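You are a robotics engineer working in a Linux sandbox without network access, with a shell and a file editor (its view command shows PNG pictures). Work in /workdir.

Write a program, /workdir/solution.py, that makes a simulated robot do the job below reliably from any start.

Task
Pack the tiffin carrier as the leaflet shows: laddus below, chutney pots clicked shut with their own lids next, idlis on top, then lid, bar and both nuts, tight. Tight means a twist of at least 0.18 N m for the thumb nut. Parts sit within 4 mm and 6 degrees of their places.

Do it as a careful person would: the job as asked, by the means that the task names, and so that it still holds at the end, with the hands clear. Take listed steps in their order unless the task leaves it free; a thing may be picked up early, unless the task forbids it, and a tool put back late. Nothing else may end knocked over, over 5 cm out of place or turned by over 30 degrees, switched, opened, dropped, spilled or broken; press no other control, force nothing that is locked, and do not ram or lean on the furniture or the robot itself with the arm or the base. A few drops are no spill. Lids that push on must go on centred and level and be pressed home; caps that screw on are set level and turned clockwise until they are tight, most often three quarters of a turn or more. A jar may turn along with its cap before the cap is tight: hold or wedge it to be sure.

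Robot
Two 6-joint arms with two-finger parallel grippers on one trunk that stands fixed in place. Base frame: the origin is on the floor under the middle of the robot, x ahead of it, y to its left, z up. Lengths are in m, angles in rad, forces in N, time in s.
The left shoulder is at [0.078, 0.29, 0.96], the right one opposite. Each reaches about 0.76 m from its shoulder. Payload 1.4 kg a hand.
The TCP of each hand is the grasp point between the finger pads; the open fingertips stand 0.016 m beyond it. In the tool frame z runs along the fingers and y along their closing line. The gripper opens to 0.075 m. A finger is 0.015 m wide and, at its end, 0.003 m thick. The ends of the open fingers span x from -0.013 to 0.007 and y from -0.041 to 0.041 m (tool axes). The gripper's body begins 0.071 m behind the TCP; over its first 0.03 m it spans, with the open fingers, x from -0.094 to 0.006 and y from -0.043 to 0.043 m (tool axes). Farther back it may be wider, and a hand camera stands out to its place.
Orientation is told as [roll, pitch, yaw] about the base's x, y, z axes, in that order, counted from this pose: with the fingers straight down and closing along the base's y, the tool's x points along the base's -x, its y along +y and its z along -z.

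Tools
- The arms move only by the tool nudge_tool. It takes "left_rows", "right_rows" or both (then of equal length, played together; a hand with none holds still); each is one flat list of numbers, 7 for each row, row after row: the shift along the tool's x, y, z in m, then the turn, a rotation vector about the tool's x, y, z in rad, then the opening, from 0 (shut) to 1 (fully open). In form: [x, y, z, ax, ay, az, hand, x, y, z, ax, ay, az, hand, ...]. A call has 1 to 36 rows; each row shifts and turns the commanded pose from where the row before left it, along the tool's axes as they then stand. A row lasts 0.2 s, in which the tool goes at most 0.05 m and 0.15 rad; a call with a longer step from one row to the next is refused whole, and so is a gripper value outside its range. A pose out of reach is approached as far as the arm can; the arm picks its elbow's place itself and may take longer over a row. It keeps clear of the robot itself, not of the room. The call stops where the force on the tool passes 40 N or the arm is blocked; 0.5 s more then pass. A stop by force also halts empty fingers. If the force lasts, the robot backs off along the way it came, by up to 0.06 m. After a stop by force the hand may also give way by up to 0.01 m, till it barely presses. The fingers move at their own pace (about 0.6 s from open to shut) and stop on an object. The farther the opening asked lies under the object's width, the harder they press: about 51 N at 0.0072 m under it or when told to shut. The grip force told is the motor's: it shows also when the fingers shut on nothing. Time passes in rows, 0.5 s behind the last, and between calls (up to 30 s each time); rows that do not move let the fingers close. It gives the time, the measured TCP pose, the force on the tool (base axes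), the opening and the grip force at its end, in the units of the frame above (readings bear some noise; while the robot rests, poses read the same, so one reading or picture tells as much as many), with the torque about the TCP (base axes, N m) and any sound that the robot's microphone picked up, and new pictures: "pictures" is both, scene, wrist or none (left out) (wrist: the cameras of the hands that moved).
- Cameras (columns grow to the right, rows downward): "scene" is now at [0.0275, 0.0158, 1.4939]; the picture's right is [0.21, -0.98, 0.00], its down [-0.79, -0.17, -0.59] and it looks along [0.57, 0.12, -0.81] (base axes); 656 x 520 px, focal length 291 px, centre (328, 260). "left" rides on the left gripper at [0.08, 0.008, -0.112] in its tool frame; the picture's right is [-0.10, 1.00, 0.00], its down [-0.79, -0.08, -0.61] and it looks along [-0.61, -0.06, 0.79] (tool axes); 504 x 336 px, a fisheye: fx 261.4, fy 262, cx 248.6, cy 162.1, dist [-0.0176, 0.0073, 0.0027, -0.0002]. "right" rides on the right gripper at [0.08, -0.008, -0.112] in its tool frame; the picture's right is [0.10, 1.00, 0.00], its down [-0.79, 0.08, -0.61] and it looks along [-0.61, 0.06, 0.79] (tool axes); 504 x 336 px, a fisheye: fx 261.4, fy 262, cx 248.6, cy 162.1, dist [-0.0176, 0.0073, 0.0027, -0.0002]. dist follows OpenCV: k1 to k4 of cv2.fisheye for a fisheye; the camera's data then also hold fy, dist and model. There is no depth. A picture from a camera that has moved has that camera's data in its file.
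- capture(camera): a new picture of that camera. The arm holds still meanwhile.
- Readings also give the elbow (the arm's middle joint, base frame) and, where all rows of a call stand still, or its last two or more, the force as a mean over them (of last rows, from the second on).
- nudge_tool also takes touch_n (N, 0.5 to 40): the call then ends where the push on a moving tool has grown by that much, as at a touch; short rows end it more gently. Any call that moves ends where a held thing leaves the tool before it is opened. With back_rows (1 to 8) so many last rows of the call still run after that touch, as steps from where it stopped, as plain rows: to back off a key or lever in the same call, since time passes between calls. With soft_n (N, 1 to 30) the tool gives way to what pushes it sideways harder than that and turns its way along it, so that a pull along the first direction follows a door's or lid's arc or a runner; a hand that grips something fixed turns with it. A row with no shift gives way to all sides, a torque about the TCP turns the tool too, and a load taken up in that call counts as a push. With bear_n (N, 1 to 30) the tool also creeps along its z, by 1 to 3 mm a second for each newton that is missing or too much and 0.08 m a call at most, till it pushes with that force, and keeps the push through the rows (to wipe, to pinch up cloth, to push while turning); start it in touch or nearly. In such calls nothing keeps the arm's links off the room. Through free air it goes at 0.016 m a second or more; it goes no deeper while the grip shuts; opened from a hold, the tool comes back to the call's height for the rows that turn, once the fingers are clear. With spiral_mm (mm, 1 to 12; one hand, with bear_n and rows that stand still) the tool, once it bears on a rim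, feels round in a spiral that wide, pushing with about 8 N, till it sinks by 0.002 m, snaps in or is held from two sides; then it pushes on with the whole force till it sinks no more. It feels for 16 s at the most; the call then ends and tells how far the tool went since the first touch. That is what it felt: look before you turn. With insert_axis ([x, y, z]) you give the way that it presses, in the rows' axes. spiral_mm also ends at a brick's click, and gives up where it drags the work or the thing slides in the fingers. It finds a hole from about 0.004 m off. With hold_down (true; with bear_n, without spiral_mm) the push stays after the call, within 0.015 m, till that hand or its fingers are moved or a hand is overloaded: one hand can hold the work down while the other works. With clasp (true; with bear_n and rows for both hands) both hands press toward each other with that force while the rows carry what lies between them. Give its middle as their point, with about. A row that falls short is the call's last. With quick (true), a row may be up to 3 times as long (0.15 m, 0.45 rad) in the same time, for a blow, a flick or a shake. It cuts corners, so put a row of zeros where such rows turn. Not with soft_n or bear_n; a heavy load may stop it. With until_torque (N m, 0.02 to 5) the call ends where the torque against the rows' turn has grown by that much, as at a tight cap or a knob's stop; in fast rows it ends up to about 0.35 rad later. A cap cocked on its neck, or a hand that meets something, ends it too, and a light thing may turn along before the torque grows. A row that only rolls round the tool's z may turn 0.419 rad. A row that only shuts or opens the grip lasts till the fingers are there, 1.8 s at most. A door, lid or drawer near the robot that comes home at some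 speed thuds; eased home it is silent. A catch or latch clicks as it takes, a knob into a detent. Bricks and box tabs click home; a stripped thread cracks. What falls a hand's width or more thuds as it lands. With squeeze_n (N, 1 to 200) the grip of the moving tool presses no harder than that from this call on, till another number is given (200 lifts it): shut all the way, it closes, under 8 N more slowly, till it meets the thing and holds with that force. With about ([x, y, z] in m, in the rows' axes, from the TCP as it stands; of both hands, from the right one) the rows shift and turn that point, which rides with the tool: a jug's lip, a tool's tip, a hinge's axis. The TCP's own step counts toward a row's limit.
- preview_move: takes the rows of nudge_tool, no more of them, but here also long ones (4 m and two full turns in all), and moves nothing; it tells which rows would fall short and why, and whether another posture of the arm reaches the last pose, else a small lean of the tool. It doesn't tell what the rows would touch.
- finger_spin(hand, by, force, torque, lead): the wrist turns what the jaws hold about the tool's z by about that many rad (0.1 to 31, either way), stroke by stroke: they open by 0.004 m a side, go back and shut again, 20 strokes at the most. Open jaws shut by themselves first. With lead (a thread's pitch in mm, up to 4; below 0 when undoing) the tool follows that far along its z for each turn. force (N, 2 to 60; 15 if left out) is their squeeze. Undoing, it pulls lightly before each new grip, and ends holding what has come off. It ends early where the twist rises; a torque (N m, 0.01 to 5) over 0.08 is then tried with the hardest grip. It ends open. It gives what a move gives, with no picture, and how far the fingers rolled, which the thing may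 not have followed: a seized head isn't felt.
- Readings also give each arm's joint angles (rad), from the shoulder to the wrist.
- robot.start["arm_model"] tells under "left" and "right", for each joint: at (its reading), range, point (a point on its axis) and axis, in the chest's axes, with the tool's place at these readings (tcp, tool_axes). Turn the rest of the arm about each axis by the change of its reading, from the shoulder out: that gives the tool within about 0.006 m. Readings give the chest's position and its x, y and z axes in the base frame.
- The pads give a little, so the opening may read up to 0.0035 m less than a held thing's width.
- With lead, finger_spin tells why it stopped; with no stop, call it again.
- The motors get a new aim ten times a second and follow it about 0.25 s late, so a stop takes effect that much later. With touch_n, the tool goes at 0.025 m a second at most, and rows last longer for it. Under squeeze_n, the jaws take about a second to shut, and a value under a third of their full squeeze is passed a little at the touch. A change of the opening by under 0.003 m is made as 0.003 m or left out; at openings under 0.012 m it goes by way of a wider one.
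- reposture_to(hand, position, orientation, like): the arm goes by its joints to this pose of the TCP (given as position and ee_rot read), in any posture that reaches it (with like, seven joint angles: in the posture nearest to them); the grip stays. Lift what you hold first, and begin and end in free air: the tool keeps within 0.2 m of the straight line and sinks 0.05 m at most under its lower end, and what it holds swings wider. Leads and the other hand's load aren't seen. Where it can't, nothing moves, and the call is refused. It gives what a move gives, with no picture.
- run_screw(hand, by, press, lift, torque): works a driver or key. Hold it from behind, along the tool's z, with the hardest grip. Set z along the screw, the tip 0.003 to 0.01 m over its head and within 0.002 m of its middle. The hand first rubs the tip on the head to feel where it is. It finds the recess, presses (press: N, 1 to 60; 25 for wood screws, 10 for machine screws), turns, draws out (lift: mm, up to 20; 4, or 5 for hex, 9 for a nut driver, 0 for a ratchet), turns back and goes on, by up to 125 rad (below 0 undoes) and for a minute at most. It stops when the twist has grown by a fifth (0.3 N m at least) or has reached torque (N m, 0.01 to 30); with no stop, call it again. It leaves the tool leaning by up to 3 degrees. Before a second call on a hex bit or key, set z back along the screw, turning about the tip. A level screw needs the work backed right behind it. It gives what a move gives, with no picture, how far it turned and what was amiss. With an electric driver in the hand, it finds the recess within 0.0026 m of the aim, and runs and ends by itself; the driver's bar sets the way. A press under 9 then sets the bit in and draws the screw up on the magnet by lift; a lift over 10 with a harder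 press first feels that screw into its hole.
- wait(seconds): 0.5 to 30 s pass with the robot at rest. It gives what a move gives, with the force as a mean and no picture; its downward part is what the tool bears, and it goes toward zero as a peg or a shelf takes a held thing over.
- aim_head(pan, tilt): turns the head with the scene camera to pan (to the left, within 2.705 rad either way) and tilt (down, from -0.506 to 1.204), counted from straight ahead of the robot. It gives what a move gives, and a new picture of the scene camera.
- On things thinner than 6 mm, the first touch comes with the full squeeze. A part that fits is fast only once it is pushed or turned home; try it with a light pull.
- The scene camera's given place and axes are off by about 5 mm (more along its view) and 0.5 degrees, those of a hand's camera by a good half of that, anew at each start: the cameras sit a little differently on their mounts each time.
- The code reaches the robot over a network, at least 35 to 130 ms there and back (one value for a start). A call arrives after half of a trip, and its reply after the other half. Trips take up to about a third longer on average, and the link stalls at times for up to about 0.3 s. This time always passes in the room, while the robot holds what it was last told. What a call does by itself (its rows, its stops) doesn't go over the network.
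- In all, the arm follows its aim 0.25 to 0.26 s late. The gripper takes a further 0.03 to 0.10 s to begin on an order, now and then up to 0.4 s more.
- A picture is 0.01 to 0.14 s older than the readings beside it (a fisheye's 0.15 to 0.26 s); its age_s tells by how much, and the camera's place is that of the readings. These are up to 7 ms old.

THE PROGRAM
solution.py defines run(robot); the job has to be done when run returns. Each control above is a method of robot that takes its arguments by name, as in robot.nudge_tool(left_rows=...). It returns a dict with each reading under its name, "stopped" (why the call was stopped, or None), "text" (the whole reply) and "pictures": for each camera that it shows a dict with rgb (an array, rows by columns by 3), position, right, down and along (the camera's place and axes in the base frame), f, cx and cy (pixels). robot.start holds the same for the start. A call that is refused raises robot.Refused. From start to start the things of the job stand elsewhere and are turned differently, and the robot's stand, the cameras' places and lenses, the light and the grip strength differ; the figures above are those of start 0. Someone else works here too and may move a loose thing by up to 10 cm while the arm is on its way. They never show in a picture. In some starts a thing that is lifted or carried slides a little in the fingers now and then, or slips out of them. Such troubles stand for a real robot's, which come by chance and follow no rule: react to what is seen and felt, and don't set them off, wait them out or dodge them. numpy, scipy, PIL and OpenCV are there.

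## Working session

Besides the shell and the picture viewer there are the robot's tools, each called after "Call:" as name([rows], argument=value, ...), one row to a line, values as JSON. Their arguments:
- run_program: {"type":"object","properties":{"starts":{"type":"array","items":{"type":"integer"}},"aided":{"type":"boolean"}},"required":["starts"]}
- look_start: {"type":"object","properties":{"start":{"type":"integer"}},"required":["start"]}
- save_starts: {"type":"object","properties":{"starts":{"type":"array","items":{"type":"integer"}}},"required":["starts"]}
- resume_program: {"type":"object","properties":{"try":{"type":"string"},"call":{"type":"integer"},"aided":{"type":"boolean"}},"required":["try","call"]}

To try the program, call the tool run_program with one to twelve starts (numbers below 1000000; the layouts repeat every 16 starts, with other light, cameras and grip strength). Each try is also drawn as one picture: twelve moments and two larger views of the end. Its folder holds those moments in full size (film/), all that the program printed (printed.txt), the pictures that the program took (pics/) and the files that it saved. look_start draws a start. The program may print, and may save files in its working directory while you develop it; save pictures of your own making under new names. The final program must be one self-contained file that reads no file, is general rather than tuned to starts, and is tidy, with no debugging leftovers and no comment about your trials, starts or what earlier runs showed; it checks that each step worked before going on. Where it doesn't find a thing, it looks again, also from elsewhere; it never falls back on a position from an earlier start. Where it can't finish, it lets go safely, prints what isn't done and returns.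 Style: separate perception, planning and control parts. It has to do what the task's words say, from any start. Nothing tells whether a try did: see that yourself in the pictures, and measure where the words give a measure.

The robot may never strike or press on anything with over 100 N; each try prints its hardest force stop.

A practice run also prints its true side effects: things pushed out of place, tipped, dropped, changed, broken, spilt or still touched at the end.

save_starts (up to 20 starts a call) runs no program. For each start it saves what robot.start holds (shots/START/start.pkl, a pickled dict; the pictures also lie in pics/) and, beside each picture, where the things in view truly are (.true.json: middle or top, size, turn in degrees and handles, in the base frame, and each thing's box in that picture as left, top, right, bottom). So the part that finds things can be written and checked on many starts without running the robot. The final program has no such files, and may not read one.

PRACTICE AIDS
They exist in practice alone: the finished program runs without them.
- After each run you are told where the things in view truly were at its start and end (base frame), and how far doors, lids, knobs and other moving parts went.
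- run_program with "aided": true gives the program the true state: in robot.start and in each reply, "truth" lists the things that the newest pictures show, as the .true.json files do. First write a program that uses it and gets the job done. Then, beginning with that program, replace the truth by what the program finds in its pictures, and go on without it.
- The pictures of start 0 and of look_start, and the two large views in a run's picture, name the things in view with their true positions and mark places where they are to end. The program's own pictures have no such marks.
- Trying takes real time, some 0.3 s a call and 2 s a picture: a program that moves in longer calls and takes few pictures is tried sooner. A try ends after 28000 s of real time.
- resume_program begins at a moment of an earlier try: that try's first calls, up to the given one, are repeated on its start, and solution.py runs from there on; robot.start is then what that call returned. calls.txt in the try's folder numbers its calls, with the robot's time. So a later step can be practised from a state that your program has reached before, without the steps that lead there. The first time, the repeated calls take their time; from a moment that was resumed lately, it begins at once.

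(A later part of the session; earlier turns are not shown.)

```bash
cd /workdir && grep -h "settle\|\] left\|\] right" runs/011_start1*/log.txt | cut -c1-220; grep -h "pulse \[" runs/011_start11/log.txt | head -40; grep -h "move" runs/011_start11/log.txt | cut -c1-120 | awk 'NR%2==0' | head -30
```

```text
[66] left [  5.4  17.9  12.2 -30.2  -7.9  49.2] [-16.1   1.7   0.9   3.  -24.3   6.4] [ 0.   0.  -0.7  4.8  5.2  0. ] [ 1.5 -0.2  0.4  0.5  1.5  0.4] [-0.2  0.4 -0.1 -0.9  1.3  0.2] [-2.2  2.1 -1.4  1.6  4.6  3.9]
[66] right [ -2.4   1.1   8.2 -59.3 -22.   -7.5] [-23.1  -2.2  -1.5  -5.2 -19.9   2.5] [ 0.   0.9 -1.1  7.4  3.1  0. ] [ 0.8 -0.   0.1  0.4  1.4  0.5] [-0. -0. -0. -0. -0.  0.] [-0.3  5.5  1.3  1.5  2.7  2. ]
[74]   settle True 7 pulses [-1.8 -1.4 -0.  -1.9  3.1 -2.1] -> [-0.1 -0.1 -0.4 -0.5  9.5 -0.2]
[79]   settle True 3 pulses [ 1.7 -0.1  1.3 -1.1 -3.8  2.8] -> [-0.2 -0.  -0.5 -0.3  7.8  2.2]
[82]   settle True 1 pulses [0.6 0.2 0.5 0.7 2.8 0.3] -> [ 0.1 -0.   0.3  0.8  4.2 -0.4]
[92]   settle True 8 pulses [-2.5 -0.1 -0.1  3.5  6.1 -7.3] -> [-0.1 -0.  -0.4  8.3 -3.9 -0.1]
[96]   settle True 2 pulses [ 0.6 -0.2 -0.   0.6 -1.  -3.9] -> [ 0.2 -0.   0.   2.4  0.7  0.1]
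[104]   settle True 5 pulses [-1.7  0.8 -1.6  1.7 10.5  4.9] -> [ 0.2  0.   0.1 -6.2  2.2  0.3]
[121] left [  5.1  18.   11.  -29.   -7.7  48.5] [-15.4   1.5  -0.4   2.3 -25.6   6.9] [ 0.   0.1 -0.5  3.8  4.9  0. ] [ 1.5 -0.2  0.5  0.5  1.5  0.4] [ 0.  0. -0. -0.  0.  0.] [-2.3  2.6 -2.8  0.5  4.5  3.8]
[121] right [ -6.8   2.5   5.9 -56.8 -21.5 -10.4] [-23.7  -1.5  -2.7  -2.1 -21.2   3. ] [ 0.   0.9 -1.1  6.5  8.6  0. ] [ 1.3 -0.2 -0.2  0.4  0.9  0.1] [-0.3 -0.1 -0.1  1.2  1.3  0.9] [-0.   5.8  0.9  1.9  2.2  1.4]
[60] left [ -2.9   1.3  -0.9 -13.3  -5.5  -6.4] [-10.    2.3  -3.6  -1.7 -22.7   6.3] [0.  0.9 0.7 8.1 4.  0. ] [ 1.1 -0.1  0.2  0.4  0.7  0.4] [-0.2  0.6 -0.5  0.3 -0.2 -0.9] [-1.7 -0.9  4.9  1.7  4.8  4.2]
[60] right [  4.7   7.9  -1.7   2.3 -15.3   1.3] [ -2.1  -1.3  -5.   -1.4 -17.2   2.1] [ 0.   0.5 -0.6  6.8  2.9  0. ] [ 1.4 -0.   0.2  0.5  0.5 -0.1] [ 0.  0. -0. -0.  0. -0.] [ 3.4 -0.8  3.3 -1.5  5.7  3.3]
[73]   settle False 12 pulses [ 1.9  1.2 -0.1  1.3  2.2 -0.9] -> [-1.8 -0.4 -1.9  0.2 15.5 -1.2]
[87]   settle False 12 pulses [ 1.6  1.   0.1  2.5 -3.  -1.6] -> [ 0.1 -0.1 -0.1 -0.3  2.7  0.6]
[102]   settle False 12 pulses [-1.6  0.7 -1.1  4.8 -0.1 -0.2] -> [  0.4   0.2  -0.1  -1.2 -11.6  -0.7]
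[107]   settle True 3 pulses [ 0.7  0.9  0.4 -0.2  0.6  1.2] -> [-0.1 -0.1  0.1 -7.   4.  -0.4]
[121]   settle False 12 pulses [ 1.5 -0.6  1.1  1.  -6.2  0.4] -> [  6.1   1.9   4.   21.1 -28.5  -0. ]
[130]   settle True 6 pulses [-1.2 -2.1  0.1 -1.   6.1  0.1] -> [  0.    0.   -0.5 -14.9  -1.   -1.5]
[149] left [ -3.5   1.5   0.9 -14.1  -5.7  -6.3] [ -9.8   1.2  -3.8  -0.5 -24.4   6.8] [0.  0.9 0.7 7.8 4.4 0. ] [ 1.  -0.1  0.2  0.4  0.7  0.4] [-0.  0. -0.  0. -0. -0.] [-1.6 -0.9  4.9  1.7  4.6  4.1]
[149] right [  3.1  11.8  -1.1   2.8 -15.6  -0.2] [ -2.7  -0.6  -5.5   0.4 -21.1   1.5] [ 0.   0.6 -0.9  5.9  6.8  0. ] [0.9 0.2 0.  0.3 0.9 0.1] [ 0.  -0.2 -0.2 -0.1 -0.4 -0. ] [ 3.5 -0.9  3.1 -2.7  5.9  3.8]
[62]      pulse [ 0.   2.8 -3.4 -6.1 -3.3  1.8] got [ 0.8 -0.1  0.7 -7.6 -1.4  0.9]
[63]      pulse [ 0.   1.1  0.  -2.7  0.   0. ] got [ 0.2  0.2 -0.4 -4.  -1.2 -0.9]
[64]      pulse [0.  1.1 0.  2.4 2.9 1.6] got [ 0.7  3.7 -0.2  1.6  4.6  4.2]
[65]      pulse [ 0.  -2.   0.   0.   0.  -3.1] got [-0.6 -0.5  0.1 -0.4 -0.8 -1.9]
[66]      pulse [ 0.  -1.9  0.   1.4  1.4  0. ] got [ 1.6 -4.5  0.2 -0.4  1.8  0.8]
[67]      pulse [ 0.   2.3  0.   1.6  2.6 -1.4] got [ 1.3 11.2 -1.9  3.8  3.2 -2.9]
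[68]      pulse [ 0.  -7.8  0.   0.   2.9  1.2] got [ 0.2 -0.6 -0.  -0.2  6.   3.9]
[69]      pulse [ 0.  -7.2  0.   0.  -3.1 -2.3] got [ -0.1 -13.7   1.4  -0.4  -1.5   0.4]
[70]      pulse [ 0.   5.6  0.  -1.8 -1.3 -2.8] got [-1.7  4.6  0.5 -5.  -0.5 -1.6]
[71]      pulse [ 0.   1.   0.   3.7 -0.9 -1.2] got [-2.4  1.9 -0.1  1.5 -1.1 -3.6]
[72]      pulse [ 0.   0.   0.   1.9 -4.3  2.3] got [-0.9  1.  -1.1  5.8 -6.3 -0.1]
[73]      pulse [ 0.   0.  -2.7  0.   0.   3.1] got [ 0.2 -0.2 -9.1  0.1  0.7  0.9]
[76]      pulse [ 0.   3.2 -3.1 -5.9 -3.8  4. ] got [ 0.5  0.7 -0.9 -2.4 -1.6  5.3]
[77]      pulse [ 0.   1.9  0.  -6.   0.   0. ] got [ 1.1  2.  -0.2  0.2 -0.5 -0.1]
[78]      pulse [ 0.   0.   0.  -6.4  3.6 -1.7] got [-0.3  0.5  0.6 -2.3  3.7 -5.2]
[79]      pulse [ 0.  -0.8  0.  -4.5  0.   3.1] got [-1.5 -3.7  0.1 -2.1 -1.2  0.2]
[80]      pulse [ 0.   2.8  0.  -2.6  1.3  2.8] got [  0.3   0.9  -0.2 -10.    0.8   0.2]
[81]      pulse [0.  2.1 0.  7.8 0.  2.2] got [ 0.   6.3 -0.3 10.3 -0.   9.1]
[82]      pulse [ 0.  -4.   0.  -2.6  0.  -6. ] got [ 1.1 -0.7  0.2 -1.   0.2 -6.1]
[83]      pulse [ 0.  -3.4  0.  -1.9  0.   0. ] got [ 0.4 -1.1  0.1 -5.9  0.3 -0.1]
[84]      pulse [ 0.  -2.3  0.   4.4  0.   0. ] got [-1.8 -6.  -0.7  8.4 -1.2  0.5]
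[85]      pulse [ 0.   3.5  0.  -3.5  1.3  0. ] got [-0.   4.  -0.6  0.2  0.9  0.1]
[86]      pulse [ 0.   0.   0.  -3.3  0.   0. ] got [ 0.2 -0.4  0.3 -1.1 -0.8 -0.6]
[87]      pulse [ 0.   0.   0.  -2.3  0.   0. ] got [-0.6 -0.  -0.4 -1.6  0.1  0.8]
[91]      pulse [ 0.   0.   0.   6.1 -8.2  5.3] got [ 0.2 -0.   0.   0.7 -6.   9. ]
[92]      pulse [ 0.   0.   0.   5.3 -2.3 -3.3] got [ 0.9 -0.1  0.4  0.9 -2.8  0.3]
[93]      pulse [ 0.   0.   0.   3.8  0.  -3.6] got [-0.7 -0.   0.1 -0.2 -1.  -2.3]
[94]      pulse [ 0.   0.   0.   3.9  2.2 -1.4] got [ 0.5 -0.4 -0.5 11.1  0.8 -3.2]
[95]      pulse [ 0.   0.   0.  -6.1  0.   0. ] got [-0.4  0.4  0.2 -4.  -1.   0.2]
[96]      pulse [ 0.   0.   0.  -3.1  2.3  0. ] got [ 0.3 -0.1 -0.3 -1.5  4.4 -0.9]
[97]      pulse [ 0.   0.   0.  -1.3 -2.8  2. ] got [-0.7  0.2 -1.  -2.  -5.   0.6]
[98]      pulse [0.  0.  0.  2.5 3.  1.6] got [-0.4 -0.4  0.7 -0.7  0.6 -0.7]
[99]      pulse [0.  0.  0.  2.6 1.5 2.4] got [ 0.7  0.3 -0.4  0.3  1.2  1.4]
[100]      pulse [0.  0.  0.  2.7 0.  1.2] got [ 0.4 -0.4 -0.5  8.7 -0.2  2.9]
[101]      pulse [ 0.   0.   0.  -5.3  0.  -1.8] got [ 0.4 -0.5  0.  -0.1  0.2 -3.3]
[102]      pulse [ 0.   0.   0.  -4.8  0.   1.3] got [-0.5 -0.5  0.7 -3.4 -0.5  1.1]
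[105]      pulse [ 0.   0.   0.  -3.5 -4.7  0.7] got [ 1.2  0.7 -0.2 -2.1 -1.5  1.9]
[106]      pulse [ 0.  -1.   0.  -1.  -3.2 -1.1] got [-1.5 -1.   0.5 -0.8 -6.  -1.3]
[107]      pulse [ 0.   0.   0.  -1.   2.6  0. ] got [ 0.1  0.  -0.  -1.4  1.6  0.1]
[110]      pulse [ 0.   0.  -3.1 -2.1  6.5 -0.9] got [-0.1  0.5 -8.1  0.2  6.2 -3. ]
[4]   move r 15 [ 212. -300.  999.] err [ 1.5 -0.2 -0.6] 0.3deg dq [ 2.  9. -3. -2.  3. -0.] bend 1.75 F [0.8, 1.3, -0.7
[8]   move r 7 [ 313. -186.  939.] err [-0.2 -0.2  0.1] 0.3deg dq [-2.  2. -2.  3. -4. -4.] bend 1.62 F [0.7, -0.1, -0.6
[13]   move r 36 [ 271. -187.  902.] err [1.4 0.3 0. ] 0.2deg dq [-4.  9. -3. -5. -6. -2.] bend 2.43 F [1.8, -0.3, -1.0]
[18]   move r 26 [ 416. -179.  879.] err [1.9 1.  0.2] 0.2deg dq [ 2.  5. -8.  0.  2. -1.] bend 1.48 F [0.3, 0.2, -1.2] 
[23]   move r 42 [ 357. -217.  873.] err [-1.2  0.4 -0.4] 0.4deg dq [  5.  -6.  11. -10.   3.  -1.] bend 2.40 F [-1.4, -
[27]   move r 13 [ 470. -182.  881.] err [-0.6 -0.7 -1.1] 0.3deg dq [-2.  2.  2.  1. -3. -4.] bend 1.28 F [-0.6, -0.3, -
[31]   move r 29 [361.  44. 959.] err [-0.7 -1.1 -1.1] 0.5deg dq [-2. -4.  9. -4. -2.  7.] bend 1.07 F [1.9, 1.6, 0.8] w
[35]   move r 22 [ 212. -299. 1001.] err [2.6 1.1 1.1] 0.6deg dq [ 8.  2. -8. -4.  2.  4.] bend 1.73 F [2.8, -0.7, -0.2]
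[38]   move l 5 [311. 403. 940.] err [-2.1  0.2 -2.4] 0.8deg dq [-1.  6.  3.  4.  4. -3.] bend 1.70 F [-0.5, 0.0, -0.9] 
[43]   move l 39 [268. 462. 881.] err [ 0.3 -0.5 -0. ] 0.4deg dq [ 0. -4.  6. -7. -3.  1.] bend 2.38 F [0.2, 0.1, -0.3] 
[48]   move l 15 [421. 422. 896.] err [ 1.4  0.5 -0.4] 0.1deg dq [-1.  7. -8.  2. -2. -1.] bend 1.38 F [3.5, 0.4, -0.7] 
[52]   move l 33 [464. 475. 864.] err [ 0.1 -0.8 -0.8] 0.1deg dq [ 2. -3.  8. -6.  0.  1.] bend 0.64 F [3.0, 0.6, 0.4] w
[56]   move l 15 [345. 187. 967.] err [-2.9  1.4 -0.4] 0.3deg dq [-0. -8. 10.  2.  0. -3.] bend 1.57 F [-0.1, -0.3, -1.2
[60]   move l 23 [141. 481. 990.] err [ 0.8  1.1 -0.2] 0.4deg dq [ 2.  1. -1. -5.  1. -3.] bend 1.64 F [-1.5, -0.9, -1.4
[75]   move r 20 [ 523. -141.  830.] err [-1.6 -1.  -0.1] 0.2deg dq [-1. -4.  5.  3. -0. -3.] bend 1.63 F [-0.4, 0.3, -1
[104]   move r 26 [ 558. -235.  813.] err [-0.7 -0.9 -0.4] 0.1deg dq [-2. -4.  8. -5. -0. -0.] bend 1.07 F [-2.2, -1.2, 
[124]   move r 36 [ 569. -238.  819.] err [ 1.3  2.1 -0.1] 0.4deg dq [ 4. -0.  2. -7. -0.  4.] bend 0.62 F [-5.8, -0.1, 
[134]   move r 14 [386.  91. 960.] err [ 1.7 -0.1  0.7] 0.4deg dq [-1.  4. -8.  4.  5.  1.] bend 1.14 F [1.1, 2.0, -0.3]
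[139]   move r 39 [416.  86. 966.] err [-1.1 -0.4  1. ] 0.2deg dq [ 0. -3.  0.  6. -1.  2.] bend 0.89 F [7.1, 4.6, 3.2] 
[144]   move r 34 [397. 120. 881.] err [1.5 0.3 0.5] 0.2deg dq [-1.  4. -8.  2.  3. -2.] bend 0.59 F [-1.1, -1.4, -1.6] 
[149]   move r 24 [ 212. -298. 1002.] err [2.1 1.5 1.8] 1.3deg dq [  5. -11.  -3.  -8.  -3.   6.] bend 1.73 F [2.1, 0.9,
```

```bash
cd /workdir && ls -la . src dev && wc -l src/*.py dev/*.py
```

```text
.:
total 48
drwxr-xr-x  8 agent agent 4096 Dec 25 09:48 .
drwxr-xr-x 22 root  root  4096 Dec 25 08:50 ..
-rwxr-xr-x  1 agent agent  432 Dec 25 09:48 build.sh
drwxr-xr-x  3 agent agent 4096 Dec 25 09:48 dev
drwxr-xr-x  2 agent agent 4096 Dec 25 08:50 pics
drwxr-xr-x 15 agent agent 4096 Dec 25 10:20 runs
drwxr-xr-x 18 agent agent 4096 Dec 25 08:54 shots
-rw-r--r--  1 agent agent  108 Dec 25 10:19 solution.py
drwxr-xr-x  2 agent agent 4096 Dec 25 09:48 src
drwxr-xr-x  3 agent agent 4096 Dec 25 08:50 start0

dev:
total 152360
drwxr-xr-x 3 agent agent      4096 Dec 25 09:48 .
drwxr-xr-x 8 agent agent      4096 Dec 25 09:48 ..
drwxr-xr-x 2 agent agent      4096 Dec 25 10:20 __pycache__
-rw-r--r-- 1 agent agent     76562 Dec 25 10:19 allcode.py
-rw-r--r-- 1 agent agent      2063 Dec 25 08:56 base0.py
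-rw-r--r-- 1 agent agent      4114 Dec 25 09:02 base1.py
-rw-r--r-- 1 agent agent      2480 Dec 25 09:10 base2.py
-rw-r--r-- 1 agent agent 152022817 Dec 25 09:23 c2.pkl
-rw-r--r-- 1 agent agent      5430 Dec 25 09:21 cal1.py
-rw-r--r-- 1 agent agent      2417 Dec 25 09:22 cal2.py
-rw-r--r-- 1 agent agent      2273 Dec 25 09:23 cal3.py
-rw-r--r-- 1 agent agent      1193 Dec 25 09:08 cam0.py
-rw-r--r-- 1 agent agent      1021 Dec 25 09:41 col.py
-rw-r--r-- 1 agent agent      5856 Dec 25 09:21 edge0.py
-rw-r--r-- 1 agent agent      1341 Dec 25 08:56 ex1.py
-rw-r--r-- 1 agent agent      2602 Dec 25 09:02 ex2.py
-rw-r--r-- 1 agent agent      2296 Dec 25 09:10 ex3.py
-rw-r--r-- 1 agent agent      1145 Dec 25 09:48 fake.py
-rw-r--r-- 1 agent agent      1799 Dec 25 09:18 fing.py
-rw-r--r-- 1 agent agent      1479 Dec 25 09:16 handview.py
-rw-r--r-- 1 agent agent      4810 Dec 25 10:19 harness.py
-rw-r--r-- 1 agent agent      1537 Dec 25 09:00 kin0.py
-rw-r--r-- 1 agent agent       636 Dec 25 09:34 lay.py
-rw-r--r-- 1 agent agent      2013 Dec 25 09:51 lib.py
-rw-r--r-- 1 agent agent       812 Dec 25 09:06 mont.py
-rw-r--r-- 1 agent agent      2180 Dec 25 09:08 pnp1.py
-rw-r--r-- 1 agent agent       875 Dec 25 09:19 rect.py
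-rw-r--r-- 1 agent agent      1362 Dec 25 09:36 stiff.py
-rw-r--r-- 1 agent agent      2014 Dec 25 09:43 t1.py
-rw-r--r-- 1 agent agent       885 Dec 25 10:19 trial.py
-rw-r--r-- 1 agent agent   1342056 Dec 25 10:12 v.png
-rw-r--r-- 1 agent agent   2430170 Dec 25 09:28 v1.png
-rw-r--r-- 1 agent agent       794 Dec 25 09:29 zoom.py

src:
total 100
drwxr-xr-x 2 agent agent  4096 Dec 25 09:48 .
drwxr-xr-x 8 agent agent  4096 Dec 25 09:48 ..
-rw-r--r-- 1 agent agent  4080 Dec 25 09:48 a_geometry.py
-rw-r--r-- 1 agent agent 10337 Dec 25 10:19 b_arm.py
-rw-r--r-- 1 agent agent  8231 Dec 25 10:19 c_parts.py
-rw-r--r-- 1 agent agent 10988 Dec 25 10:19 d_picture.py
-rw-r--r-- 1 agent agent 16550 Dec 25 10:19 e_world.py
-rw-r--r-- 1 agent agent 10567 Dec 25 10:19 f_plan.py
-rw-r--r-- 1 agent agent 10318 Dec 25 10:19 g_control.py
-rw-r--r-- 1 agent agent  5491 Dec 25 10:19 h_job.py
   159 src/a_geometry.py
   211 src/b_arm.py
   208 src/c_parts.py
   203 src/d_picture.py
   346 src/e_world.py
   193 src/f_plan.py
   217 src/g_control.py
   115 src/h_job.py
  1652 dev/allcode.py
    41 dev/base0.py
    74 dev/base1.py
    45 dev/base2.py
    86 dev/cal1.py
    34 dev/cal2.py
    33 dev/cal3.py
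    22 dev/cam0.py
    17 dev/col.py
    80 dev/edge0.py
    29 dev/ex1.py
    51 dev/ex2.py
    45 dev/ex3.py
    22 dev/fake.py
    22 dev/fing.py
    21 dev/handview.py
    68 dev/harness.py
    31 dev/kin0.py
     8 dev/lay.py
    31 dev/lib.py
    16 dev/mont.py
    39 dev/pnp1.py
    15 dev/rect.py
    16 dev/stiff.py
    31 dev/t1.py
    15 dev/trial.py
    12 dev/zoom.py
  4208 total
```

```bash
cd /workdir && cat src/a_geometry.py src/b_arm.py
```

```text
import cv2
import numpy as np
from scipy import ndimage
from scipy.spatial.transform import Rotation


class Setback(Exception):
    """Something did not go as planned; the step may be tried again."""


class Stopped(Setback):
    """The robot ended a move early."""


# =====================================================================================
# Geometry helpers. A pose is a 4 x 4 matrix; lengths are in m, angles in rad.
# =====================================================================================

EX, EY, EZ = np.eye(3)
FINGERS_DOWN = np.diag([-1.0, 1.0, -1.0])


def unit(v):
    v = np.asarray(v, float)
    return v / (np.linalg.norm(v, axis=-1, keepdims=True) + 1e-12)


def wrap(angle, period=2 * np.pi):
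    return (angle + period / 2) % period - period / 2


def heading(angle):
    angle = np.asarray(angle, float)
    return np.stack([np.cos(angle), np.sin(angle), np.zeros_like(angle)], -1)


def bearing(v):
    return float(np.arctan2(v[1], v[0]))


def skew(v):
    return np.array([[0.0, -v[2], v[1]], [v[2], 0.0, -v[0]], [-v[1], v[0], 0.0]])


def turn(vector):
    """Rotation matrix of a rotation vector."""
    return cv2.Rodrigues(np.asarray(vector, float).reshape(3, 1))[0]


def turn_vector(R):
    """Rotation vector of a rotation matrix."""
    s = np.array([R[2, 1] - R[1, 2], R[0, 2] - R[2, 0], R[1, 0] - R[0, 1]]) / 2
    sine, cosine = np.linalg.norm(s), (R[0, 0] + R[1, 1] + R[2, 2] - 1) / 2
    if cosine < -0.9:
        return Rotation.from_matrix(R).as_rotvec()
    return s * (np.arctan2(sine, cosine) / sine) if sine > 1e-9 else s


def orthonormal(M):
    U, _, V = np.linalg.svd(M)
    return U @ V


def pose(R=None, p=None):
    T = np.eye(4)
    if R is not None:
        T[:3, :3] = R
    if p is not None:
        T[:3, 3] = p
    return T


def flat_pose(x, y, z, yaw=0.0):
    return pose(turn(EZ * yaw), (x, y, z))


def inverse(T):
    return pose(T[:3, :3].T, -T[:3, :3].T @ T[:3, 3])


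def apply(T, points):
    return np.asarray(points, float) @ T[:3, :3].T + T[:3, 3]


def shifted(T, by):
    return pose(T[:3, :3], T[:3, 3] + by)


def yaw_of(T):
    return bearing(T[:3, 0])


def lean_of(T):
    return float(np.arccos(np.clip(T[2, 2], -1, 1)))


def small_move(x):
    """Pose of a small move, given as shift and rotation vector."""
    return pose(turn(x[3:6]), x[:3])


def move_of(T):
    return np.r_[T[:3, 3], turn_vector(T[:3, :3])]


def adjoint(T):
    """Carries a small move from the frame T into its parent frame."""
    A = np.zeros((6, 6))
    A[:3, :3] = A[3:, 3:] = T[:3, :3]
    A[:3, 3:] = skew(T[:3, 3]) @ T[:3, :3]
    return A


def blend(A, B, t):
    return pose(A[:3, :3] @ turn(t * turn_vector(A[:3, :3].T @ B[:3, :3])), A[:3, 3] + t * (B[:3, 3] - A[:3, 3]))


def gap(A, B):
    """Distance and angle between two poses."""
    return (float(np.linalg.norm(A[:3, 3] - B[:3, 3])),
            float(np.linalg.norm(turn_vector(A[:3, :3].T @ B[:3, :3]))))


def turned_about(T, point, vector):
    R = turn(vector)
    return pose(R, point - R @ point) @ T


def about(axis, angles):
    """Stack of rotations about one of the coordinate axes."""
    angles = np.asarray(angles, float)
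    R = np.zeros(angles.shape + (3, 3))
    i, j = (axis + 1) % 3, (axis + 2) % 3
    R[..., axis, axis] = 1
    R[..., i, i] = R[..., j, j] = np.cos(angles)
    R[..., j, i] = np.sin(angles)
    R[..., i, j] = -R[..., j, i]
    return R


def hand_pose(c):
    """Hand poses from rows of x, y, z, roll, pitch, yaw; at zero angles the fingers point down."""
    c = np.asarray(c, float)
    T = np.zeros(c.shape[:-1] + (4, 4))
    T[..., :3, :3] = about(2, c[..., 5]) @ about(1, c[..., 4]) @ about(0, c[..., 3]) @ FINGERS_DOWN
    T[..., :3, 3] = c[..., :3]
    T[..., 3, 3] = 1
    return T


def hand_coordinates(T):
    return np.r_[T[:3, 3], Rotation.from_matrix(T[:3, :3] @ FINGERS_DOWN).as_euler("xyz")]


def grid(*axes):
    """All combinations of the given values, one in each row."""
    return np.stack(np.meshgrid(*axes, indexing="ij"), -1).reshape(-1, len(axes)).astype(float)


# =====================================================================================
# Arm model: ideal kinematics, and the errors that lie between readings and real hand.
# =====================================================================================

JOINT_SLOTS = [0, 1, 3, 4, 5, 6]
MAX_OPENING = 0.075


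def read_pose(reply, hand):
    return hand_pose([*reply[hand + "_position"], *reply[hand + "_ee_rot"]])


def camera_pose(shot):
    axes = np.array([shot["right"], shot["down"], shot["along"]], float).T
    return pose(orthonormal(axes), shot["position"])


def finger_spheres():
    """Spheres (x, y, z, radius) that fill the finger on the tool's +y side when it is shut."""
    spheres = []
    for z in (14.5, 11, 7, 3, -2, -7, -12, -18, -25, -33, -42, -54):
        r = np.interp(z, (-65, -50, -12, 16), (11, 10.5, 3, 1.5))
        back = np.interp(z, (-45, -32, 16), (-88, -55, -8)) + 1.2 * r
        count = int((7.5 - r - back) / max(5, 1.3 * r)) + 2
        spheres += [(x, r, z, r) for x in np.linspace(back, 7.5 - r, count)]
    spheres += [(x, 17, -60, 5) for x in np.linspace(-84, 4, 12)]
    return np.array(spheres) / 1000


FINGER = finger_spheres()
PALM = np.vstack([grid(np.linspace(-78, -10, 5), np.linspace(-29, 29, 4), [-82], [17]),
                  grid(np.linspace(-88, 0, 12), [-39, 39], [-72, -94], [6]),
                  grid([-88, 0], np.linspace(-32, 32, 9), [-72, -94], [6]),
                  grid([-44], [0], [-110, -130, -150], [31])]) / 1000
CAMERA_BOOM = np.vstack([grid(np.linspace(-10, 65, 7), [0], [-126], [10]), [[85, 0, -122, 23]]]) / 1000


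def hand_spheres(opening):
    """The gripper and its camera, in the tool frame."""
    finger = FINGER + [0, opening / 2, 0, 0]
    return np.vstack([finger, finger * [1, -1, 1, 1], PALM, CAMERA_BOOM])


def carried(T, spheres):
    """Spheres after a move by a pose, or by each of a stack of poses."""
    centres = spheres[:, :3] @ np.swapaxes(T[..., :3, :3], -1, -2) + T[..., None, :3, 3]
    return np.concatenate([centres, np.broadcast_to(spheres[:, 3:], centres.shape[:-1] + (1,))], -1)


class Kinematics:
    """Closed-form kinematics of a yaw-pitch-pitch-pitch-yaw-roll arm; works on stacks."""

    def __init__(self, start, hand):
        model = start["arm_model"][hand]
        chest = np.array(start["chest position"], float)
        points = np.array(model["point"])[JOINT_SLOTS] + chest
        axes = unit(np.array(model["axis"])[JOINT_SLOTS])
        tool = pose(orthonormal(np.array(model["tool_axes"]).T), np.array(model["tcp"]) + chest)
        self.limits = np.array(model["range"])[JOINT_SLOTS]
        self.shoulder = np.r_[points[0, :2], points[1, 2]]
        wrist = points[4] + axes[4] * ((points[5] - points[4]) @ axes[4])
        self.links = [np.linalg.norm(b - a) for a, b in
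                      zip([self.shoulder, *points[1:4]], [*points[1:4], wrist])]
        self.wrist = apply(inverse(tool), wrist) * [1, 0, 1]
        self.sign, self.zero = np.ones(6), np.zeros(6)
        ideal = self.solve(tool)
        self.sign = np.sign((self.chain(ideal)[2] * axes).sum(1))
        self.zero = ideal - self.sign * np.array(model["at"])[JOINT_SLOTS]

    def chain(self, q):
        """Tool pose, and a point and the direction of each joint's axis."""
        c = np.asarray(q) * self.sign + self.zero
        swing = about(2, c[..., 0])
        upper, fore, wrist = (swing @ about(1, c[..., 1:k].sum(-1)) for k in (2, 3, 4))
        p1 = self.shoulder + self.links[0] * swing[..., 0]
        p2 = p1 + self.links[1] * upper[..., 2]
        p3 = p2 + self.links[2] * fore[..., 0]
        p4 = p3 - self.links[3] * wrist[..., 2]
        R = wrist @ about(0, c[..., 4]) @ about(2, c[..., 5])
        T = np.zeros(c.shape[:-1] + (4, 4))
        T[..., :3, :3] = R @ FINGERS_DOWN
        T[..., :3, 3] = p4 - T[..., :3, :3] @ self.wrist
        T[..., 3, 3] = 1
        points = np.stack([0 * p1 + self.shoulder, p1, p2, p3, p4, p4], -2)
        axes = np.stack([swing[..., 2]] + [swing[..., 1]] * 3 + [wrist[..., 0], R[..., 2]], -2)
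        return T, points, axes * self.sign[:, None]

    def tool(self, q):
        return self.chain(q)[0]

    def solve(self, T):
        """Joint angles for a tool pose; NaN where it is out of reach."""
        w = T[..., :3, 3] + T[..., :3, :3] @ self.wrist - self.shoulder
        c0 = np.arctan2(w[..., 1], w[..., 0])
        M = about(2, -c0) @ T[..., :3, :3] @ FINGERS_DOWN
        c4 = np.arcsin(np.clip(-M[..., 1, 2], -1, 1))
        c5 = np.arctan2(M[..., 1, 0], M[..., 1, 1])
        pitch = np.arctan2(M[..., 0, 2], M[..., 2, 2])
        ahead = np.hypot(w[..., 0], w[..., 1]) - self.links[0] + self.links[3] * np.sin(pitch)
        up = w[..., 2] + self.links[3] * np.cos(pitch)
        a, b, d = self.links[1], self.links[2], np.hypot(ahead, up)
        with np.errstate(invalid="ignore"):
            c1 = np.arctan2(ahead, up) - np.arccos((a * a + d * d - b * b) / (2 * a * d))
        fore = np.arctan2(a * np.cos(c1) - up, ahead - a * np.sin(c1))
        c = np.stack([c0, c1, fore - c1, pitch - fore, c4, c5], -1)
        return (c - self.zero) * self.sign

    def slack(self, q):
        """Least distance of any joint from its end, the stretched elbow included."""
        room = np.minimum(q - self.limits[:, 0], self.limits[:, 1] - q).min(-1)
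        bend = q[..., 2] * self.sign[2] + self.zero[2] + np.pi / 2
        return np.nan_to_num(np.minimum(room, (bend - 0.3) / 3), nan=-1.0)

    def weight_torques(self, q):
        """Rough torque of the links' weight about each joint."""
        T, P, A = self.chain(q)
        hand = T[..., :3, 3] + T[..., :3, :3] @ [-0.04, 0.0, -0.09]
        middles = np.concatenate([(P[..., :5, :] + P[..., 1:, :]) / 2, hand[..., None, :]], -2)
        weights = 9.81 * np.array([0.0, 1.2, 1.0, 0.45, 0.4, 0.9])
        borne = np.triu(np.tile(weights, (6, 1)))
        lever = borne @ middles - borne.sum(1)[:, None] * P
        return (np.cross(lever, -EZ) * A).sum(-1)


class ArmModel:
    """Where the hand and its camera really are, given the readings and learnt errors."""

    OFFSET, BASE, SAG, PLAY, DRIFT, MOUNT = (slice(6 * i, 6 * i + 6) for i in range(6))
    USUAL = np.r_[np.zeros(12), 0.0, 0.0006, 0.0005, 0.005, 0.005, 0.0,
                  0.0025, 0.0, 0.0, 0.0005, 0.002, 0.001, np.zeros(12)]
    DRIFT_SPREAD = np.array([0.0005] * 3 + [0.002] * 3)
    SPREAD = np.r_[0.015, 0.02, 0.02, 0.05, 0.04, 0.05,
                   0.012, 0.008, 0.008, 0.015, 0.025, 0.015,
                   0.0, 0.001, 0.0015, 0.005, 0.005, 0.0,
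                   0.0015, 0.0005, 0.0005, 0.001, 0.001, 0.001,
                   DRIFT_SPREAD,
                   0.003, 0.003, 0.003, 0.004, 0.004, 0.004]

    def __init__(self, start, hand):
        self.hand = hand
        self.kin = Kinematics(start, hand)
        self.errors = self.USUAL.copy()
        self.side = np.zeros(6)
        self.q = np.array(start[hand + "_joint angles"])[JOINT_SLOTS]
        self.read(start)
        self.stated_mount = inverse(read_pose(start, hand)) @ camera_pose(start["pictures"][hand])

    def read(self, reply, way=()):
        """Takes new readings; way lists joint angles that were passed since the last."""
        q = np.array(reply[self.hand + "_joint angles"])[JOINT_SLOTS]
        T, P, A = self.kin.chain(q)
        told = read_pose(reply, self.hand)
        J = np.vstack([np.cross(A, T[:3, 3] - P).T / 1e-4, A.T / 4e-4, np.eye(6) / 8e-4])
        miss = np.r_[(told[:3, 3] - T[:3, 3]) / 1e-4, turn_vector(told[:3, :3] @ T[:3, :3].T) / 4e-4, np.zeros(6)]
        for passed in [*way, q + np.linalg.lstsq(J, miss, rcond=None)[0]]:
            self.side = self.side_after(self.side, passed - self.q)
            self.q = passed
        self.opening = float(reply[self.hand + "_grip_width"])

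    def side_after(self, side, step):
        """Which flank of its play each joint lies on (-1 to 1) after a step."""
        return np.clip(side + step / np.maximum(self.errors[self.PLAY], 0.001), -1, 1)

    def base(self):
        at = pose(p=self.kin.shoulder)
        return at @ small_move(self.errors[self.BASE]) @ inverse(at)

    def bend(self, q, side):
        e = self.errors
        return e[self.OFFSET] + e[self.SAG] * self.kin.weight_torques(q) - e[self.PLAY] * side

    def tool(self, q=None):
        q = self.q if q is None else q
        return self.base() @ self.kin.tool(q + self.bend(q, self.side)) @ small_move(self.errors[self.DRIFT])

    def mount(self):
        return self.stated_mount @ small_move(self.errors[self.MOUNT])

    def camera(self):
        return self.tool() @ self.mount()

    def solve(self, T, side=0.0):
        """Readings at which the real hand is at T."""
        links = self.kin.solve(inverse(self.base()) @ T @ inverse(small_move(self.errors[self.DRIFT])))
        return links - self.bend(links - self.errors[self.OFFSET], side)

    def slack(self, T):
        return self.kin.slack(self.solve(T))

    def link_spheres(self, q):
        """Spheres that fill the arm from its shoulder to its wrist."""
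        P = apply(self.base(), self.kin.chain(q + self.errors[self.OFFSET])[1])
        ahead = unit(np.cross(P[..., 4, :] - P[..., 3, :], np.cross(P[..., 2, :] - P[..., 1, :],
                                                                    P[..., 3, :] - P[..., 2, :])))
        centres = [P[..., j, :] + t * (P[..., j + 1, :] - P[..., j, :]) for j in (1, 2) for t in np.arange(6) / 6]
        centres += [P[..., 3, :], P[..., 4, :], P[..., 4, :] + 0.045 * ahead]
        radii = np.array([0.055] * 7 + [0.045] * 6 + [0.038, 0.032])
        centres = np.stack(centres, -2)
        return np.concatenate([centres, np.broadcast_to(radii[:, None], centres.shape[:-1] + (1,))], -1)

    def spheres(self):
        return np.vstack([carried(self.tool(), hand_spheres(self.opening)), self.link_spheres(self.q)])

    def sensitivity(self):
        """How the real hand moves (base axes) with each of the errors."""
        _, P, A = self.kin.chain(self.q + self.bend(self.q, self.side))
        joints = adjoint(self.base()) @ np.vstack([np.cross(P, A).T, A.T])
        return np.hstack([joints, adjoint(pose(p=self.kin.shoulder)), joints * self.kin.weight_torques(self.q),
                          -joints * self.side, adjoint(self.tool()), np.zeros((6, 6))])
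```

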